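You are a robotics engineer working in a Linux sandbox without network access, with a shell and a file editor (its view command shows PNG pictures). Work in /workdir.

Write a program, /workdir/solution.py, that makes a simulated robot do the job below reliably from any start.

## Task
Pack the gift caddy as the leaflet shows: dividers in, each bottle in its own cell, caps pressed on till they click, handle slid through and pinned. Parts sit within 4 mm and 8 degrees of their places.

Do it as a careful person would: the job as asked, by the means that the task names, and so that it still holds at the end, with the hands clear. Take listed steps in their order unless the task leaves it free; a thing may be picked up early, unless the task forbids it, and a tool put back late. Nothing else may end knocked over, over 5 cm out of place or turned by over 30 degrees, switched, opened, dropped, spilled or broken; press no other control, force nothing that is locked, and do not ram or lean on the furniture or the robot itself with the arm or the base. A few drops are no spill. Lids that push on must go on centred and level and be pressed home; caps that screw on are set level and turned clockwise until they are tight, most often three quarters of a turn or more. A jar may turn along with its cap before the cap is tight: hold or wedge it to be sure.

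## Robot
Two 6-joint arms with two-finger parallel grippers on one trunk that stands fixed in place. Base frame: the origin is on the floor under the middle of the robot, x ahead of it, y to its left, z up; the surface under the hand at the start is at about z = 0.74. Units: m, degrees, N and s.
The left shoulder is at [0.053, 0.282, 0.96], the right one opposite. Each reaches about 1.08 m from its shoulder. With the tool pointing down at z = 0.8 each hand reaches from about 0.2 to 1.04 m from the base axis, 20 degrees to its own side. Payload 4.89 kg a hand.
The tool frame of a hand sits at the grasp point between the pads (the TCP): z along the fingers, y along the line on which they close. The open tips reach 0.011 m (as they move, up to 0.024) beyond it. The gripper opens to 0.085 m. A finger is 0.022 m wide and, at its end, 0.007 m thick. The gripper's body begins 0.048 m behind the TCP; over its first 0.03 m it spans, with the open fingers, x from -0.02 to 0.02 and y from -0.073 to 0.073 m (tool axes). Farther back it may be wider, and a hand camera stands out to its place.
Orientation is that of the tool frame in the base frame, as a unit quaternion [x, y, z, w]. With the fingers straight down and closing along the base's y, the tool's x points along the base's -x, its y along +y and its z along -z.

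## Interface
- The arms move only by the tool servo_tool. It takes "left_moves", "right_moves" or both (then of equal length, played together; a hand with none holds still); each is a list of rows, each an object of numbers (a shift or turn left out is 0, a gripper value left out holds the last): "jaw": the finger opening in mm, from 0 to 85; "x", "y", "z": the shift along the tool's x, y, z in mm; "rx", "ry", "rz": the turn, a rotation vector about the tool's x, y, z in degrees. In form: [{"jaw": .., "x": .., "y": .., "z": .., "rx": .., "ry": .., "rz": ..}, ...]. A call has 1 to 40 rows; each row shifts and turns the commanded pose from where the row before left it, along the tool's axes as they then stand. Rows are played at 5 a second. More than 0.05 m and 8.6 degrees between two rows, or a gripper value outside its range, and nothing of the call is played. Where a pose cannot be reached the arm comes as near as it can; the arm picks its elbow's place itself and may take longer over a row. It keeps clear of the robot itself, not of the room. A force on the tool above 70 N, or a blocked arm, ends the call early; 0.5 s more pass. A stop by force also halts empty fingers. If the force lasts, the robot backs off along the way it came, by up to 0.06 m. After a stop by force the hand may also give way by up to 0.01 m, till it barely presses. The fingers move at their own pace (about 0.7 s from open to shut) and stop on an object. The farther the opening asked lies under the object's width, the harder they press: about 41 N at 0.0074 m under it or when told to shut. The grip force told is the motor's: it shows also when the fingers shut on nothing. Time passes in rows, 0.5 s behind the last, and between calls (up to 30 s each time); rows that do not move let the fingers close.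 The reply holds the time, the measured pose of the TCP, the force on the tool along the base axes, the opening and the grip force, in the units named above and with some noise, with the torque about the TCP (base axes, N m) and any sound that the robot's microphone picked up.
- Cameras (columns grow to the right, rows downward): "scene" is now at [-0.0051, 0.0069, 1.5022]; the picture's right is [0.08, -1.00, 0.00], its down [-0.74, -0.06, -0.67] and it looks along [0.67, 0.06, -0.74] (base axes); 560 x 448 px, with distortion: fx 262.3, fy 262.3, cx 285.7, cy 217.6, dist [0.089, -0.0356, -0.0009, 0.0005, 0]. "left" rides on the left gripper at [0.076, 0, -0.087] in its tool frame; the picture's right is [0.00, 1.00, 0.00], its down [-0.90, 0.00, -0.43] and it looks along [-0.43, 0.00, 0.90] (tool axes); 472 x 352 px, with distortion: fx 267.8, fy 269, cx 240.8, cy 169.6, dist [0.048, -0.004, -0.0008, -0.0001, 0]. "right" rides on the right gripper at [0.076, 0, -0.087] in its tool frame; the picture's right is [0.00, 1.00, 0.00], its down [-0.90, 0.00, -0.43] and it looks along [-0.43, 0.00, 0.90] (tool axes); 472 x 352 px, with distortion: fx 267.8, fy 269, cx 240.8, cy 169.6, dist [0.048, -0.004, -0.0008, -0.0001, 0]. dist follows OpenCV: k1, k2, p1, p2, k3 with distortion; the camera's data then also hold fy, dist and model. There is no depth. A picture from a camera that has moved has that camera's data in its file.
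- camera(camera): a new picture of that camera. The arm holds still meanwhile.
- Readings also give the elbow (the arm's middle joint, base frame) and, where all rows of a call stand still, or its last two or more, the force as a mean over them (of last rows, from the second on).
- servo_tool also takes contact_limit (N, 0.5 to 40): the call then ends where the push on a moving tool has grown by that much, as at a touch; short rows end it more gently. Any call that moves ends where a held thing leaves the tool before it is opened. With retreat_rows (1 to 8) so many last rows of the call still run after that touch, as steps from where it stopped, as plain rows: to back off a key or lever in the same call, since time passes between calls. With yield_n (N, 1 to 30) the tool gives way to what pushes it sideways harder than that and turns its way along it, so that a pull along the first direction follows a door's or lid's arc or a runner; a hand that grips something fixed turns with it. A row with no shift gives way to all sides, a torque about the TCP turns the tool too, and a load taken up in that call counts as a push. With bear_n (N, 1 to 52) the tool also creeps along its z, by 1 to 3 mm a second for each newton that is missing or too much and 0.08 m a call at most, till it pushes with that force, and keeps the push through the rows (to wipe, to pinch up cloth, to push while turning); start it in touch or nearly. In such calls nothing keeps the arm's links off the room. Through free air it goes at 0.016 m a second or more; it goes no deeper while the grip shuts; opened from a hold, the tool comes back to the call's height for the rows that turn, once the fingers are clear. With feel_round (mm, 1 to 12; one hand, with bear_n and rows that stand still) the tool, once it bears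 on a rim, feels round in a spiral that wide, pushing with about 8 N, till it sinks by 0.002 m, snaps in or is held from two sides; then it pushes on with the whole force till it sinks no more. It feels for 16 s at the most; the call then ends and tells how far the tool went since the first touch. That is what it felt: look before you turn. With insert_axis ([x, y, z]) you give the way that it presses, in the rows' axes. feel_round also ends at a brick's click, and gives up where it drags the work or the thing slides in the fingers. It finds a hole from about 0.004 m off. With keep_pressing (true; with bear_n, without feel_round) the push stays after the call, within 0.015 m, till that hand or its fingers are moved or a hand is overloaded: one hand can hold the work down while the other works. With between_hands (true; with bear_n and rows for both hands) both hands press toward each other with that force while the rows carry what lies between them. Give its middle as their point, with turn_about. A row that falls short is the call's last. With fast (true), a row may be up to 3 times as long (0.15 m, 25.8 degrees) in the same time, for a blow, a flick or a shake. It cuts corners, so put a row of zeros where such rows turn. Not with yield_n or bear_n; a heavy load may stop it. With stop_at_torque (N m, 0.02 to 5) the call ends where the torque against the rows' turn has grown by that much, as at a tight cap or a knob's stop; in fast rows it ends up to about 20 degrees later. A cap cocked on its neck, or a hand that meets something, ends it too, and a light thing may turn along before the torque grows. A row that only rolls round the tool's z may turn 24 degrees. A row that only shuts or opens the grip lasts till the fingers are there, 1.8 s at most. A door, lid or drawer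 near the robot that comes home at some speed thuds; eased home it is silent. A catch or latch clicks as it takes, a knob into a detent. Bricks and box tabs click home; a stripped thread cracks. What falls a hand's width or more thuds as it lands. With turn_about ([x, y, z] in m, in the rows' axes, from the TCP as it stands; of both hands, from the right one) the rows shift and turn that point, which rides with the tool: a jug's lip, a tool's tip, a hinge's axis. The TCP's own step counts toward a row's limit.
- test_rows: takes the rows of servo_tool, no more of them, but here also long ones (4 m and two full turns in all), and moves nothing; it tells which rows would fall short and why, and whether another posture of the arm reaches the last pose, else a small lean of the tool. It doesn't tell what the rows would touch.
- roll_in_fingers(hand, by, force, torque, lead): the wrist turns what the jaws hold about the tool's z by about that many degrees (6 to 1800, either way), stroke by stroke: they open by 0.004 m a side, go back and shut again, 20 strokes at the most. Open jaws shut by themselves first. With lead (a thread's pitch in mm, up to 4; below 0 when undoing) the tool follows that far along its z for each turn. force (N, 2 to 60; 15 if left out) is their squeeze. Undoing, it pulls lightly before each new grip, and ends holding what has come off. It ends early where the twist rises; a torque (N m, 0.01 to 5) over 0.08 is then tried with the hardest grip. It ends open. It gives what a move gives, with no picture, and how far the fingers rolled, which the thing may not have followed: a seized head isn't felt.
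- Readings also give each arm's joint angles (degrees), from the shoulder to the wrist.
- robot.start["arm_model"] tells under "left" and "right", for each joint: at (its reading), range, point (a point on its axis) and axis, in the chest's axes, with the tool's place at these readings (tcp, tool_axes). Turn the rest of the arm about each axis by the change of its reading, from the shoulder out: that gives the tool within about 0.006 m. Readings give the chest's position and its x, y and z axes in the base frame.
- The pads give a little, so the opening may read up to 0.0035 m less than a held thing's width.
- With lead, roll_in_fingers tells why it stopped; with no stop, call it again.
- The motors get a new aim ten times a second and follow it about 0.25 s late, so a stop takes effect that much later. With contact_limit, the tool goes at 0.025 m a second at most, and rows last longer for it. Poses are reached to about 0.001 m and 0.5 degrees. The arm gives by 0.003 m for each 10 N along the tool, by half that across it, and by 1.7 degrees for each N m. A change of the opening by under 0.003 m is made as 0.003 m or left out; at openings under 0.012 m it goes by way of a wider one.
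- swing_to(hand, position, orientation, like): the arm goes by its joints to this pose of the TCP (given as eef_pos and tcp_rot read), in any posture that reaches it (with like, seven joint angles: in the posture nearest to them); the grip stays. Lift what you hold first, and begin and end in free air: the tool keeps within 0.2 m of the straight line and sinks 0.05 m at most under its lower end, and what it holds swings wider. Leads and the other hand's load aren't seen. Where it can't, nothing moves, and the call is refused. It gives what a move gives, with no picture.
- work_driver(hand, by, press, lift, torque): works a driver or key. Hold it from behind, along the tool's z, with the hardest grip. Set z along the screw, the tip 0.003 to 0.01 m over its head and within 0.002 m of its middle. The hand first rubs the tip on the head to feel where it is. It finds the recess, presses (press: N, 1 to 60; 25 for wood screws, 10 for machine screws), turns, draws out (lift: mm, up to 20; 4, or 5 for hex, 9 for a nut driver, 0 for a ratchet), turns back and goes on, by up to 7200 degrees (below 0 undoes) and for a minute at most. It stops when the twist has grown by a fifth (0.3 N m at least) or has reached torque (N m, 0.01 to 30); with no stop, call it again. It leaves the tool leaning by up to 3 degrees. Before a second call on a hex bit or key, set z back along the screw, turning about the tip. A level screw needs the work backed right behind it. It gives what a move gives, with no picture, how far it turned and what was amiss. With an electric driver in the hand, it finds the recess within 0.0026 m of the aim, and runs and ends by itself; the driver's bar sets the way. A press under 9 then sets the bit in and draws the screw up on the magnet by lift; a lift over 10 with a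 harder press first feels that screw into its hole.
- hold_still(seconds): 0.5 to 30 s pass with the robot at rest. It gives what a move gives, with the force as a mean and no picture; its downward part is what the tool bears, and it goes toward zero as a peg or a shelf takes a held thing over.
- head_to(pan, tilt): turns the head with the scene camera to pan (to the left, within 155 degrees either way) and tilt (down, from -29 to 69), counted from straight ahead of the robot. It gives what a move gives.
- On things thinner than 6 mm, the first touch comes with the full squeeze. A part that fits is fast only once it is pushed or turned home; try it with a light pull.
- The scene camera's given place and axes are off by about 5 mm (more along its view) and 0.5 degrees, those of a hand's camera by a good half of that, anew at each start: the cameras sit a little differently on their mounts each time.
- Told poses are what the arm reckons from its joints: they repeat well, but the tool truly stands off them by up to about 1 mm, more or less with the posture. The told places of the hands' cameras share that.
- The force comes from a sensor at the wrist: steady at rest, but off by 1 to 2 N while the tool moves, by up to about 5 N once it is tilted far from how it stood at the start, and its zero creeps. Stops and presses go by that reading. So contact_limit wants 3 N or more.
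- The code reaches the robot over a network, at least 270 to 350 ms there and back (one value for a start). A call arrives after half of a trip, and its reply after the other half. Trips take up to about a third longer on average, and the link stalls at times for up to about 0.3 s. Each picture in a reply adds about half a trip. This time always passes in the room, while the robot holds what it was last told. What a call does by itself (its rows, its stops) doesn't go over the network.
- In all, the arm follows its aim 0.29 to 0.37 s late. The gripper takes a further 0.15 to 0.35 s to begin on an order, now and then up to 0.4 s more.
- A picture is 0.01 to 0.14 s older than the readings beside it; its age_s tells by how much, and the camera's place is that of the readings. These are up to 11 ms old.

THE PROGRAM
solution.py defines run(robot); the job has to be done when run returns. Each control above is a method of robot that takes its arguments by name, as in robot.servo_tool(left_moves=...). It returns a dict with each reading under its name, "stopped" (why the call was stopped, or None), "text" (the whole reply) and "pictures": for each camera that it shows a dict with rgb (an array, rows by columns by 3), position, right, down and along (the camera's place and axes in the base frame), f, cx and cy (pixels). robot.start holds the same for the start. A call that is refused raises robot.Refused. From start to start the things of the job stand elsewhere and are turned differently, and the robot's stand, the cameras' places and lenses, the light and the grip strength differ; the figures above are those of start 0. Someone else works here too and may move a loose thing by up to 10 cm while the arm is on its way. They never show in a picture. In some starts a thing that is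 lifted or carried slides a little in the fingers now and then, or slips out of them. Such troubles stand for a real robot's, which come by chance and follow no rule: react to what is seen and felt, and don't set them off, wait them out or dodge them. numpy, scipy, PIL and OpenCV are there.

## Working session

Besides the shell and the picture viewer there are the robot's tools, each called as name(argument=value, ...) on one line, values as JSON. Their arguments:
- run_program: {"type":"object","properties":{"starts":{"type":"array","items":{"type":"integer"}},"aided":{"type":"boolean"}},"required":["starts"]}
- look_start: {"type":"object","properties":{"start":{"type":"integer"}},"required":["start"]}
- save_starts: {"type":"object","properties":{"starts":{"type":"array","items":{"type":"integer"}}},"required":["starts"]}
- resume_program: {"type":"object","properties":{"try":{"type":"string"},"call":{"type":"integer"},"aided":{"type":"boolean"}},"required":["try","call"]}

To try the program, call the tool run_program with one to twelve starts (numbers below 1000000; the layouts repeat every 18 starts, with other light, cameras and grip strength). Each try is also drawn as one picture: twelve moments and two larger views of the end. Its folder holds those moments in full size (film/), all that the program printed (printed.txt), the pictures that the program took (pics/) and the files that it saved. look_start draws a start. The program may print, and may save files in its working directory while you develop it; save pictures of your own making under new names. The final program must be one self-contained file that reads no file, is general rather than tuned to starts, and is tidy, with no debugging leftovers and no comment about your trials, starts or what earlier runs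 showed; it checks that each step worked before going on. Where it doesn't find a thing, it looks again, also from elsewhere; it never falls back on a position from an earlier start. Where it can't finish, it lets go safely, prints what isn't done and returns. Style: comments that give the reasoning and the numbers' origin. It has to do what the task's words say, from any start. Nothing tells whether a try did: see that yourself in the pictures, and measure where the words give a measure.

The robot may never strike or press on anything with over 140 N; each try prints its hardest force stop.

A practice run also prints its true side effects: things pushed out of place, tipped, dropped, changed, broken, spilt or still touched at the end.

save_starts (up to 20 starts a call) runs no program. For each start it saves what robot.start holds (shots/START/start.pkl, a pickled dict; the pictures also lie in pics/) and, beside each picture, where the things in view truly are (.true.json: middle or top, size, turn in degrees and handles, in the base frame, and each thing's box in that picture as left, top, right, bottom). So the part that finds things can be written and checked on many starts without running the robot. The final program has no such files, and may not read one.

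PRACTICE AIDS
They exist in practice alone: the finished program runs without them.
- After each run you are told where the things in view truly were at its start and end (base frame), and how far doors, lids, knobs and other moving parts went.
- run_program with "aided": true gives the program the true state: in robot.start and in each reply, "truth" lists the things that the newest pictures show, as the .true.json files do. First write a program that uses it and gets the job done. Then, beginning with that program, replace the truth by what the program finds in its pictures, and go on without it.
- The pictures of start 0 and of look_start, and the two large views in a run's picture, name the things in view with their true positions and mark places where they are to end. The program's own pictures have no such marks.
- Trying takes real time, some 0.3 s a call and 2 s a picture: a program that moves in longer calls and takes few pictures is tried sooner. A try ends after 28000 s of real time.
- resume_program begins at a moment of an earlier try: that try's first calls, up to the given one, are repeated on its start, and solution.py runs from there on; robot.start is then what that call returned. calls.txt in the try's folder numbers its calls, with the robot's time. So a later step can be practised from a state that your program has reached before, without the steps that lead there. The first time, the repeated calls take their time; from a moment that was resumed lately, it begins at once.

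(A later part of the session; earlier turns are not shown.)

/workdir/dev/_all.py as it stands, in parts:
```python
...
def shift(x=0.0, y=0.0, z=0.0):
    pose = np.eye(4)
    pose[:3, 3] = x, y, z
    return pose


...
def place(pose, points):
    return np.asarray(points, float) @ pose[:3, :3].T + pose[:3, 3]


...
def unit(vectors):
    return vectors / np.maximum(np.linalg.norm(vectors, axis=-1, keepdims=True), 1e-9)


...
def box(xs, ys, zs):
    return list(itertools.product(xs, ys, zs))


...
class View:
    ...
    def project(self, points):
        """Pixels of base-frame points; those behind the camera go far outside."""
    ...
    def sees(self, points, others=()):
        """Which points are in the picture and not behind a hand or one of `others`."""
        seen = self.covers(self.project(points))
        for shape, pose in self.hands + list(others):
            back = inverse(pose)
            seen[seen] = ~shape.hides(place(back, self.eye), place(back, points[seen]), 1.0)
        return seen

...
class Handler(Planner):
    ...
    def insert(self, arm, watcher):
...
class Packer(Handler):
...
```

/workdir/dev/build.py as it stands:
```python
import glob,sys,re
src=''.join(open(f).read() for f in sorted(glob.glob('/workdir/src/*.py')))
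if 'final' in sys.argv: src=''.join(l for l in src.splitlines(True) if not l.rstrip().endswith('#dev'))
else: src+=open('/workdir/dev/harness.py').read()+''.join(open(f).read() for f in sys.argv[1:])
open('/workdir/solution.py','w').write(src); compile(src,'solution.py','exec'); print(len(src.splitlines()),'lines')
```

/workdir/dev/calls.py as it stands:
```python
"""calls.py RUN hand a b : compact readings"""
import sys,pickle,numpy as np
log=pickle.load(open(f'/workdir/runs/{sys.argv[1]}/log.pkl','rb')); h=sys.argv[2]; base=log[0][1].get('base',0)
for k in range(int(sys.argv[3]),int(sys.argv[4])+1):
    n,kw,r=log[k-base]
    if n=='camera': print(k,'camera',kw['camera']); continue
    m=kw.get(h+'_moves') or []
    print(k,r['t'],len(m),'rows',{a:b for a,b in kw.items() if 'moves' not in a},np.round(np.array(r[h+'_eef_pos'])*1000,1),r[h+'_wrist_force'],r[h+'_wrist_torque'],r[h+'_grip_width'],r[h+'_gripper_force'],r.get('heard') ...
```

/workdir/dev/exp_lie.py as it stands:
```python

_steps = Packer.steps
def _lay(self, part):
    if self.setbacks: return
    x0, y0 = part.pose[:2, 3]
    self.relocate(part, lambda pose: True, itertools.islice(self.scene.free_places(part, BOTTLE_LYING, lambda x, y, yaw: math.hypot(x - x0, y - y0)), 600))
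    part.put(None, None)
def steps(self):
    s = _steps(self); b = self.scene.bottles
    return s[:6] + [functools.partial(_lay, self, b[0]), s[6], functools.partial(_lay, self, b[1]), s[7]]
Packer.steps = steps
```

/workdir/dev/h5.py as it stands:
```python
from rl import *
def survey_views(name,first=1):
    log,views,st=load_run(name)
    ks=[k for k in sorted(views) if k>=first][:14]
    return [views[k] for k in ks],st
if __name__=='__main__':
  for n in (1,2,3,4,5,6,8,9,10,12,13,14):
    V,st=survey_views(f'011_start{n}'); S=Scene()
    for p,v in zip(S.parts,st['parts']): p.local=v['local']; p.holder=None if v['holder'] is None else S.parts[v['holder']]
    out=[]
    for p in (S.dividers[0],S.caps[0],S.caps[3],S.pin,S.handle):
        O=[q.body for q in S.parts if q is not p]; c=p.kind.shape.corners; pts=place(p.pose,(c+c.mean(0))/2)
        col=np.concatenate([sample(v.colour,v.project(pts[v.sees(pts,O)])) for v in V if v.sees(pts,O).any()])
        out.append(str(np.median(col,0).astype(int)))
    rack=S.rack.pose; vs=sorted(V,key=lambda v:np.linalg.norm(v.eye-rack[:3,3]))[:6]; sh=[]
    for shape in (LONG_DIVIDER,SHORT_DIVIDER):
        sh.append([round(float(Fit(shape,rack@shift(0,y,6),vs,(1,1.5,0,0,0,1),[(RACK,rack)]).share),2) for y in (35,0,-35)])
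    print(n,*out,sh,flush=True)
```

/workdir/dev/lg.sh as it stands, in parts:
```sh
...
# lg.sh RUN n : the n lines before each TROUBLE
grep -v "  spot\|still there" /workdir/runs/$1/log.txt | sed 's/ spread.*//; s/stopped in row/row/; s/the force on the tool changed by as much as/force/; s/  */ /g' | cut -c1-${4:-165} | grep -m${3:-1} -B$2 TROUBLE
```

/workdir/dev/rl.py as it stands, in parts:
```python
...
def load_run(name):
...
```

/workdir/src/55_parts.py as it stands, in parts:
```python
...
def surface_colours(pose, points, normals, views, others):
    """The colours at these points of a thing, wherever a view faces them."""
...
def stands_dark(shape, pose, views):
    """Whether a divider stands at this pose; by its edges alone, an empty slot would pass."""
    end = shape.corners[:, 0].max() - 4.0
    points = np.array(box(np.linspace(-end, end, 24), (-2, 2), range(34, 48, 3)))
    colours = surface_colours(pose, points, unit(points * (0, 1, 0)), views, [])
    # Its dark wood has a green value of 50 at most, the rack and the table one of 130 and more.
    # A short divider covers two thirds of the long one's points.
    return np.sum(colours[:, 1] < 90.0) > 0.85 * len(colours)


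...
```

```bash
cd /workdir && grep -v "  spot\|still there" runs/016_start21/log.txt | sed 's/ spread.*//; s/stopped in row/row/; s/  */ /g' | cut -c1-150 | grep -v "fit[0-9]* \(cap\|.*bottle\|pin\|handle\)" | head -45
```

```text
[59 0s] === step 2
[59 0s] plan long divider 7.9 left
[59 0s] travel left [635.9 519.6 859.6] room 35 h 185 False [0. 0.]
[61 138s] fit1 rack 1.00/89 moved [ 0. -0. 0. 0. 0. -0.]
[61 138s] fit2 long divider 0.91/181 moved [ 0.2 -0.4 0. 0. 0. 0.2]
[64 145s] grasp [-0.6 -0.1 -0.7 -0.1 -0.4 0.1] w 4.0 [ 0.9 0.3 -0.2]
[65 147s] travel left [587.5 -38. 974.1] room 18 h 230 False [0. 0.]
[66 152s] lookout 0.79
[66 152s] travel right [ 557.6 -166.5 940.9] room 40 h 185 False [0. 0.]
[68 156s] fit3 caddy 0.37/93 moved [ 2.9 -4.5 0.1 0.1 -0.3 -3.1]
[68 156s] TROUBLE the caddy is not where it was
[71 156s] travel left [ 450. 490. 1080.] room 26 h 230 False [0. 0.]
[71 156s] travel right [ 450. -490. 1080.] room 40 h 185 False [0. 0.]
[71 156s] travel right [ 450. -490. 1080.] room 40 h 185 False [0. 0.]
[72 161s] travel left [ 450. 490. 1080.] room 26 h 230 False [0. 0.]
[86 180s] said ['heard: thud']
[86 180s] TROUBLE the long divider slipped out of the fingers
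[89 180s] travel left [ 450. 490. 1080.] room 40 h 185 False [0. 0.]
[89 180s] travel right [ 450. -490. 1080.] room 40 h 185 False [0. 0.]
[89 180s] travel right [ 450. -490. 1080.] room 40 h 185 False [0. 0.]
[90 185s] travel left [ 450. 490. 1080.] room 40 h 185 False [0. 0.]
[113 214s] fit4 caddy 0.26/653 moved [-0.1 -0.8 0. 0. 0. -0.3]
[113 214s] fit5 rack 0.89/743 moved [0. 0.1 0. 0. 0. 0. ]
[113 214s] fit20 caddy 0.94/2356 moved [-4.7 -1.1 0. 0. 0. -1.6]
[113 214s] fit21 caddy 0.94/2356 moved [ 4.7 1.1 0. 0. 0. -1.6]
[113 214s] fit22 caddy 0.47/1186 moved [ 3.4 0.4 0. 0. 0. -1.6]
[113 214s] fit23 caddy 0.48/1213 moved [-9.1 -0.2 0. 0. 0. -1.6]
[113 214s] fit24 caddy 0.39/663 moved [10.8 8.2 0. 0. 0. 2.5]
[113 214s] fit25 caddy 0.39/660 moved [-10.8 -8.2 0. 0. 0. 2.4]
[113 214s] fit26 caddy 0.35/809 moved [ 0.8 -10.6 0. 0. 0. -1.5]
[113 214s] fit27 caddy 0.35/806 moved [-5.7 11.1 0. 0. 0. -1.3]
[113 214s] fit28 long divider 0.59/805 moved [-0.7 0.9 -0.7 0. 0. -0. ]
[113 214s] fit29 long divider 0.59/1007 moved [ -0.5 0.8 -10.8 0. 0. -0. ]
[113 214s] survey: missing ['long divider']
[135 262s] fit30 caddy 0.96/2088 moved [ 0. 0.1 0. 0. 0. -0.1]
[135 262s] fit31 rack 0.99/855 moved [-0. 0. 0. 0. 0. 0.]
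[135 262s] fit46 long divider 0.52/939 moved [-0.4 0.9 -0.7 0. 0. 0. ]
[135 262s] fit47 long divider 0.51/921 moved [ -0.5 0.9 -12.1 0. 0. 0. ]
[135 262s] survey: missing ['long divider']
[157 302s] fit48 caddy 0.96/2135 moved [0.1 0.2 0. 0. 0. 0. ]
[157 302s] fit49 rack 0.95/788 moved [ 0.1 0.1 0. 0. 0. -0. ]
[157 302s] fit64 long divider 0.52/698 moved [-0.7 1. -0.9 0. 0. -0. ]
[157 302s] fit65 long divider 0.53/713 moved [ -0.6 1. -11.6 0. 0. -0. ]
[157 302s] survey: missing ['long divider']
[157 302s] TROUBLE the long divider is not to be seen
```

```bash
cd /workdir && python3 dev/calls.py 016_start21 left 64 87 60 | grep -v camera | cut -c1-200; python3 dev/pp.py 016_start21 4 68 74 77 80 83 87 89 F2
```

```text
64 144.8 1 rows {} [636.2 519.  800.1] [0.9, 0.3, -0.2] [-0.02, 0.12, 0.02] 0.004 33.7  
65 146.8 6 rows {'contact_limit': 18.0} [635.8 518.8 824.5] [0.6, 0.5, -1.3] [-0.02, 0.09, 0.01] 0.004 33.6  
66 152.3 21 rows {'fast': True} [589.5 -37.8 974. ] [1.2, 0.5, -0.5] [-0.04, 0.17, 0.02] 0.004 33.5  
67 155.5 0 rows {'fast': True} [589.6 -37.7 974.1] [1.1, 0.6, -0.7] [-0.07, 0.17, 0.04] 0.004 34.4  
72 160.9 0 rows {'fast': True} [589.5 -38.  974.1] [0.8, 0.2, -0.8] [0.01, 0.11, 0.01] 0.004 33.4  
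73 165.2 15 rows {'fast': True} [ 449.8  490.  1078.3] [0.0, 0.4, -0.1] [-0.03, 0.01, -0.02] 0.004 34.3  
74 167.8 8 rows {'fast': True} [ 599.8  329.6 1099.8] [1.0, 0.3, -0.8] [-0.02, 0.17, 0.01] 0.004 33.6  
77 171.4 9 rows {'fast': True} [ 600.4  330.3 1100.3] [0.2, 0.0, 0.4] [0.01, 0.03, 0.01] 0.004 33.6  
80 174.2 5 rows {'fast': True} [ 739.9  330.4 1088.9] [-0.9, -0.4, 1.1] [0.15, -0.09, 0.06] 0.004 33.7  
83 177.1 5 rows {'fast': True} [ 830.2  330.  1090.1] [-1.7, -0.6, 1.7] [0.2, -0.11, 0.09] 0.004 33.3  
86 180.4 11 rows {'fast': True} [ 794.   308.1 1090.1] [-0.3, 0.0, 0.8] [0.04, -0.01, 0.0] 0.0 30.5 thud stopped in row 8 (left hand): the held thing left the tool; 
```

View /workdir/pics/a.png

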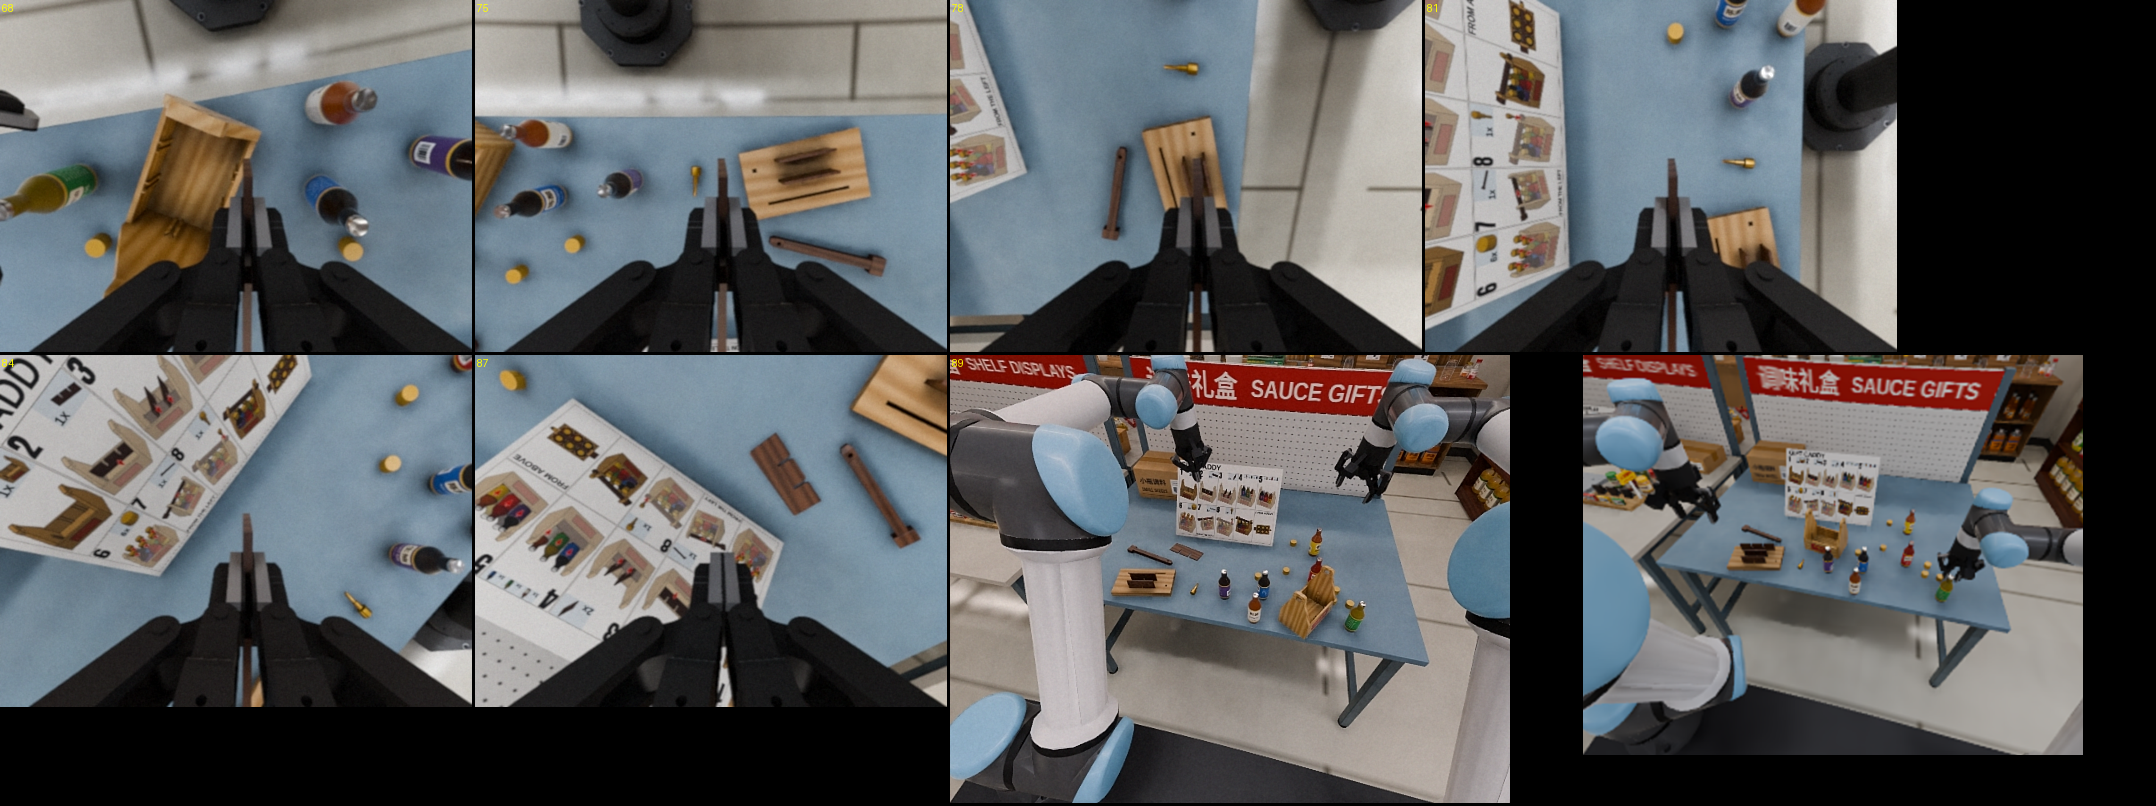

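```bash
cd /workdir && cat > dev/exp_t.py <<'E'

_tv = Packer.take_views
def take_views(self, *a):
    self.robot.hold_still(seconds=3.0)
    return _tv(self, *a)
Packer.take_views = take_views
Packer.ATTEMPTS = 3
E
python3 dev/resume.py 015_start21 2 dev/exp_lie.py dev/exp_t.py
```

```text
2066 lines
resume 015_start21 call 59
```

resume_program(try="015_start21", call=59)

```text
start 21: the program ran to its end; ended at 791 s after 312 calls; force stops 0; side effects: none; picture: runs/017_start21/film.png
truly, at the start (base frame, m): gift caddy middle [0.747, 0.221, 0.825], turned -101.0 degrees; long divider middle [0.644, 0.481, 0.771], turned -78.0 degrees; short divider middle [0.61, 0.473, 0.771], turned -78.0 degrees; short divider middle [0.575, 0.466, 0.771], turned -78.0 degrees; purple soy miniature middle [0.617, 0.18, 0.802], turned 108.0 degrees; red chilli oil miniature middle [0.716, -0.115, 0.802], turned -83.0 degrees; yellow sesame oil miniature middle [0.914, -0.117, 0.802], turned -38.0 degrees; blue vinegar miniature middle [0.644, 0.05, 0.802], turned -172.0 degrees; green pepper oil miniature middle [0.598, -0.129, 0.802], turned 124.0 degrees; white rice wine miniature middle [0.542, 0.065, 0.802], turned -82.0 degrees; caddy handle middle [0.748, 0.516, 0.748], turned -103.0 degrees; handle pin middle [0.621, 0.29, 0.749], turned -94.0 degrees; gift cap middle [0.672, -0.187, 0.75], turned 140.0 degrees; gift cap middle [0.721, -0.199, 0.75], turned 61.0 degrees; gift cap middle [0.667, -0.242, 0.75], turned -19.0 degrees; gift cap middle [0.78, -0.02, 0.75], turned -129.0 degrees
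truly, at the end (base frame, m): gift caddy middle [0.611, -0.075, 0.825], turned -105.0 degrees; long divider middle [0.611, -0.075, 0.773], turned -105.0 degrees; short divider middle [0.605, -0.097, 0.773], turned 165.0 degrees; short divider middle [0.617, -0.053, 0.773], turned 165.0 degrees; purple soy miniature middle [0.617, 0.18, 0.802], turned 108.0 degrees; red chilli oil miniature middle [0.746, -0.119, 0.802], turned -83.0 degrees; yellow sesame oil miniature middle [0.914, -0.117, 0.802], turned -38.0 degrees; blue vinegar miniature middle [0.646, -0.036, 0.81], turned -60.0 degrees; green pepper oil miniature middle [0.635, -0.08, 0.81], turned -49.0 degrees; white rice wine miniature middle [0.542, 0.065, 0.802], turned -82.0 degrees; caddy handle middle [0.748, 0.516, 0.748], turned -103.0 degrees; handle pin middle [0.621, 0.29, 0.749], turned -94.0 degrees; gift cap middle [0.672, -0.187, 0.75], turned 140.0 degrees; gift cap middle [0.721, -0.199, 0.75], turned 61.0 degrees; gift cap middle [0.667, -0.242, 0.75], turned -19.0 degrees; gift cap middle [0.78, -0.02, 0.75], turned -129.0 degrees
Setback: the caddy is not where it was.
Setback: the short divider is not to be seen.
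Setback: the blue bottle is not to be seen.
Setback: the green bottle is not to be seen.
```

```bash
cd /workdir && grep -v "still there" runs/017_start21/log.txt | sed 's/ spread.*//; s/stopped in row/row/; s/  */ /g' | cut -c1-130 | grep -v "fit[0-9]* \|travel\|hold vs\| off \|lookout" | head -90 | grep -v "spot.* 0\.[0-5][0-9]* [0-9]* \["
```

```text
[59 0s] === step 2
[59 0s] plan long divider 7.9 left
[64 145s] grasp [-0.3 -0.4 -0.4 -0.1 0. -0.4] w 4.0 [ 1. 0.4 -0.2]
[68 156s] TROUBLE the caddy is not where it was
[96 195s] spot caddy 0.53 0.93 2349 [595.5 -98. ]
[96 195s] survey: missing ['short divider', 'short divider']
[119 239s] survey: missing ['short divider']
[142 277s] survey: missing ['short divider']
[151 310s] end [-0.5 0.2 10. -0.3 0.1 0.3] [ 0.9 0.7 -0.3]
[155 313s] seated long divider [0.3 0.2 0.1 0. 0. 0. ]
[155 313s] === step 3
[155 313s] TROUBLE the short divider is not to be seen
[183 353s] survey: missing []
[183 353s] plan short divider 4.7 left
[188 369s] grasp [ 0.4 -0.2 -0.1 0.2 0.3 0. ] w 4.0 [ 1.7 0.5 -2.1]
[199 398s] end [ 0.2 -0.2 10.6 -0. 0.3 -0.1] [-0.2 -0.3 -1. ]
[203 402s] seated short divider [ 0. 0.5 -0.2 -0. -0. -0. ]
[203 402s] === step 4
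[203 402s] plan short divider 4.7 left
[209 421s] grasp [-0.2 -0. -0.2 0. -0.3 -0.1] w 4.0 [ 1.7 0.3 -2.1]
[220 450s] end [-0.2 0.8 10.6 0.2 0. 0.2] [-0.1 -0.4 -1.2]
[224 454s] seated short divider [ 1. -0.3 -0. 0. 0. -0. ]
[224 454s] === step 5
[224 454s] relocate caddy [610. -75.] -105 right
[230 472s] grasp [ 0.7 0.2 -0.2 0.1 0.3 0.2] w 10.0 [ 1.7 -1.5 0.3]
[234 486s] stop right row 14 (right hand): the force on the tool changed by as much as [ 0.7 -0.4 -3. ]
[234 486s] down [ 0.4 1.2 -0.2 0.1 -0.3 0.5] [ 0.7 -0.4 -3. ]
[237 489s] === step 6
[237 489s] relocate blue bottle [696.1 213.9] 72 left
[243 505s] grasp [-0.4 -0.5 -0.2 -0.1 -0.1 0. ] w 40.0 [-1.2 -0.9 1.7]
[247 517s] stop left row 15 (left hand): the force on the tool changed by as much as [ 2.1 0.6 -2.5]
[247 517s] down [ 0.1 0.2 -0.1 -0.1 -0.2 -0.1] [ 2.1 0.6 -2.5]
[250 520s] === step 7
[250 520s] TROUBLE the blue bottle is not to be seen
[277 556s] []
[277 556s] spot blue bottle 0.8 0.86 1467 [695.4 212.3]
[277 556s] [[0.3 0. 0.3 0. 0. 0. ]]
[277 556s] survey: missing []
[277 556s] plan blue bottle 2.0 None
[277 556s] plan blue bottle 2.0 None
[277 556s] plan blue bottle 8.9 left
[277 556s] relocate blue bottle [700. 210.] -90 left
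[282 587s] grasp [ 0.1 -0.4 -0.8 -0.1 0.1 0.1] w 39.6 [ 1.5 1. -2.3]
[286 598s] stop left row 14 (left hand): the force on the tool changed by as much as [-1.7 -1.4 2.9]
[286 598s] down [-0.6 -0. -0.1 -0.1 -0.1 0.3] [-1.7 -1.4 2.9]
[289 601s] plan blue bottle 8.9 left
[294 612s] grasp [ 0.2 -0. -0.3 0. 0. 0.3] w 17.5 [ 0.2 -0.1 0.5]
[301 632s] end [-0.4 0.4 -0.2 0.1 0.4 0. ] [0. 1. 4.4]
[304 636s] seated blue bottle [ 0.8 -0.1 0.5 0. 0. -0. ]
[304 636s] === step 8
[304 636s] relocate green bottle [ 580. -207.] 27 right
[310 654s] grasp [-0.1 -0.3 0.2 0. 0. 0.2] w 40.0 [ 0.8 -1.8 -1. ]
[314 663s] stop right row 15 (right hand): the force on the tool changed by as much as [ 1.6 -2.7 0.6]
[314 663s] down [ 0.2 -0.2 0.3 -0.1 0. -0.3] [ 1.6 -2.7 0.6]
[317 666s] === step 9
[317 666s] TROUBLE the green bottle is not to be seen
```

```bash
cd /workdir/dev && cat > k9.py <<'E'
from h5 import *
log,views,st=load_run('017_start21'); ks=[k for k in sorted(views) if 14<k<38]; rack=st['parts'][1]['local']
ims=[]
for k in ks:
    v=views[k]; out=[]
    for y in (0,-35,35):
        points=np.array(box(np.linspace(-40,40,24),(-2,2),range(34,48,3)))
        c=surface_colours(rack@shift(0,y,6),points,unit(points*(0,1,0)),[v],[]); out.append(f'{np.sum(c[:,1]<90)}/{len(c)}')
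    print(k,v.hand,out,np.round(np.linalg.norm(v.eye-rack[:3,3])))
E
python3 k9.py; grep "rack" ../runs/017_start21/log.txt | cut -c1-100
```

```text
17 left ['0/0', '0/0', '0/0'] 494.0
18 right ['0/0', '0/0', '0/0'] 803.0
20 left ['0/0', '0/0', '0/0'] 499.0
21 right ['0/0', '0/0', '0/0'] 728.0
23 left ['0/0', '0/0', '0/0'] 511.0
24 right ['0/0', '0/0', '0/0'] 784.0
26 left ['0/0', '0/0', '0/0'] 548.0
27 right ['0/0', '0/0', '0/0'] 816.0
29 left ['0/0', '0/0', '0/0'] 473.0
30 right ['0/0', '0/0', '0/0'] 760.0
32 left ['0/0', '0/0', '0/0'] 478.0
33 right ['0/0', '0/0', '0/0'] 840.0
35 left ['0/0', '0/0', '0/0'] 405.0
36 right ['0/0', '0/0', '0/0'] 822.0
[61 138s]     fit1 rack 1.00/88 moved [-0.1 -0.2  0.   0.   0.  -0. ] spread [0.1 0.1 0.  0.  0.  0.
[96 195s]     fit5 rack 0.99/590 moved [-0.3  0.5  0.   0.   0.  -0. ] spread [0.1 0.1 0.  0.  0.  0
[119 239s]     fit29 rack 0.96/805 moved [ 0.1 -0.2  0.   0.   0.   0. ] spread [0.1 0.1 0.  0.  0. 
[142 277s]     fit45 rack 0.98/743 moved [0.1 0.  0.  0.  0.  0. ] spread [0.1 0.1 0.  0.  0.  0.1]
[183 353s]     fit73 rack 0.91/762 moved [ 0.3 -0.1  0.   0.   0.  -0. ] spread [0.1 0.1 0.  0.  0. 
[185 362s]     fit88 rack 1.00/84 moved [ 0.1 -0.1  0.   0.   0.   0.1] spread [0.2 0.2 0.  0.  0.  
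[206 415s]     fit102 rack 1.00/91 moved [-0.3  0.2  0.   0.   0.  -0.1] spread [0.2 0.2 0.  0.  0. 
[277 556s]     fit125 rack 0.90/763 moved [ 0.2 -0.2  0.   0.   0.  -0. ] spread [0.1 0.1 0.  0.  0.
[344 702s]     fit191 rack 0.89/749 moved [-0.1 -0.   0.   0.   0.   0. ] spread [0.1 0.1 0.  0.  0.
```

```bash
cd /workdir/dev && cat >> k9.py <<'E'
print(rack.round(2)); v=views[17]; P=place(rack,[[0,0,40]]); print(v.project(P),v.sees(P),v.eye, [round(float(s.corners[:,1].max())) for s,p in v.hands])
E
python3 k9.py | tail -6; grep -n "def surface_colours" -A12 _all.py | head -14
```

```text
36 right ['0/0', '0/0', '0/0'] 822.0
[[  0.21   0.98   0.   610.05]
 [ -0.98   0.21   0.   473.87]
 [  0.     0.     1.   740.  ]
 [  0.     0.     0.     1.  ]]
[[332.44 175.63]] [ True] [ 557.76  327.07 1208.7 ] [64]
1002:def surface_colours(pose, points, normals, views, others):
1003-    """The colours at these points of a thing, wherever a view faces them."""
1004-    points, normals = place(pose, points), normals @ pose[:3, :3].T
1005-    colours = [np.zeros((0, 3))]
1006-    for view in views:
1007-        facing = points[(unit(view.eye - points) * normals).sum(1) > 0.3]
1008-        facing = facing[view.sees(facing, others)]
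1009-        if len(facing):
1010-            colours.append(sample(view.colour, view.project(facing)))
1011-    return np.concatenate(colours)
1012-
1013-
1014-def label_votes(pose, views, others):
```

```bash
cd /workdir && cat > /tmp/e.py <<'E'
import sys; sys.path.insert(0,'/workdir/dev'); from ed import *
sub('55_parts.py','''def surface_colours(pose, points, normals, views, others):
    """The colours at these points of a thing, wherever a view faces them."""''','''def surface_colours(pose, points, normals, views, others, grazing=0.3):
    """The colours at these points of a thing, wherever a view faces them more than grazing."""''')
sub('55_parts.py','.sum(1) > 0.3]','.sum(1) > grazing]')
sub('55_parts.py','''range(34, 48, 3)))
    colours = surface_colours(pose, points, unit(points * (0, 1, 0)), views, [])''','''range(28, 43, 3)))
    colours = surface_colours(pose, points, unit(points * (0, 1, 0)), views, [], 0.12)''')
E
python3 /tmp/e.py; cd dev; cat > k5.py <<'E'
from h5 import *
import glob
def dark(pose,views,end):
    points=np.array(box(np.linspace(-end,end,24),(-2,2),range(28,43,3)),float)
    c=surface_colours(pose,points,unit(points*(0,1,0)),views,[],0.12)
    return f'{np.mean(c[:,1]<90):.2f}'+(f'/{len(c)}' if len(c)<400 else '')
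jobs=[(d.split('/')[-1],1) for d in sorted(glob.glob('/workdir/runs/01[45]*'))]+[('011_start3',131),('011_start4',33),('015_start21',78),('015_start19',397),('015_start41',552),('015_start18',106),('017_start21',15)]
for n,k in jobs:
    V,st=survey_views(n,k); rack=st['parts'][1]['local']
    print(n[-2:],k,*[dark(rack@shift(0,y,6),V,40) for y in (35,0,-35)],'L',*[dark(rack@shift(0,y,6),V,63) for y in (35,0,-35)],flush=True)
E
python3 k5.py
```

```text
20 1 1.00 1.00 1.00/384 L 0.69 0.72 1.00/382
22 1 1.00/366 1.00 1.00 L 1.00/371 0.69 0.71
23 1 1.00/360 1.00/266 1.00/317 L 0.66/378 0.67/277 1.00/350
32 1 1.00/210 1.00/277 1.00 L 0.70/199 0.72/261 1.00
18 1 1.00/149 1.00/262 1.00 L 0.62/164 0.68/277 1.00
19 1 1.00 0.95 0.93 L 0.95 0.73 0.72
21 1 1.00 1.00 1.00/194 L 1.00 0.76 0.68/219
25 1 1.00 1.00 1.00 L 0.99 0.68 0.69
28 1 0.99 1.00 0.99 L 1.00 0.72 0.70
29 1 1.00 1.00 1.00 L 0.69 0.69 1.00
30 1 1.00 1.00/240 1.00/158 L 0.69 0.66/258 1.00/168
31 1 1.00 1.00/261 1.00/124 L 0.99 0.71/253 0.54/155
33 1 1.00 1.00/368 1.00 L 0.69 0.71/373 0.99
34 1 1.00 1.00/360 1.00 L 0.72 0.70/360 1.00
35 1 1.00 1.00/360 1.00 L 0.98 0.75/346 0.75
41 1 1.00/369 1.00/334 1.00/311 L 0.66/388 0.71/326 0.98/330
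t3 131 0.26 0.58 1.00/142 L 0.24 0.40 0.69/174
t4 33 0.23/382 1.00 1.00 L 0.21/387 0.69 0.70
21 78 0.38 1.00 1.00/196 L 0.37 0.74 0.67/229
19 397 0.30 0.53 0.59 L 0.27 0.41 0.46
41 552 0.00/370 0.21/359 0.00/305 L 0.00/388 0.14/353 0.01/340
18 106 0.00/149 0.11/238 0.47 L 0.00/162 0.07/254 0.46
21 15 0.33/348 1.00/360 1.00/120 L 0.30/330 0.73/356 0.66/149
```

```bash
cd /workdir && cat > /tmp/e.py <<'E'
import sys; sys.path.insert(0,'/workdir/dev'); from ed import *
sub('55_parts.py','''    # A short divider covers two thirds of the long one's points.
''','''    # An empty slot darkens up to 0.6 of the points, a short divider 0.75 of the long one's.
''')
E
python3 /tmp/e.py; python3 dev/build.py
```

```text
2039 lines
```

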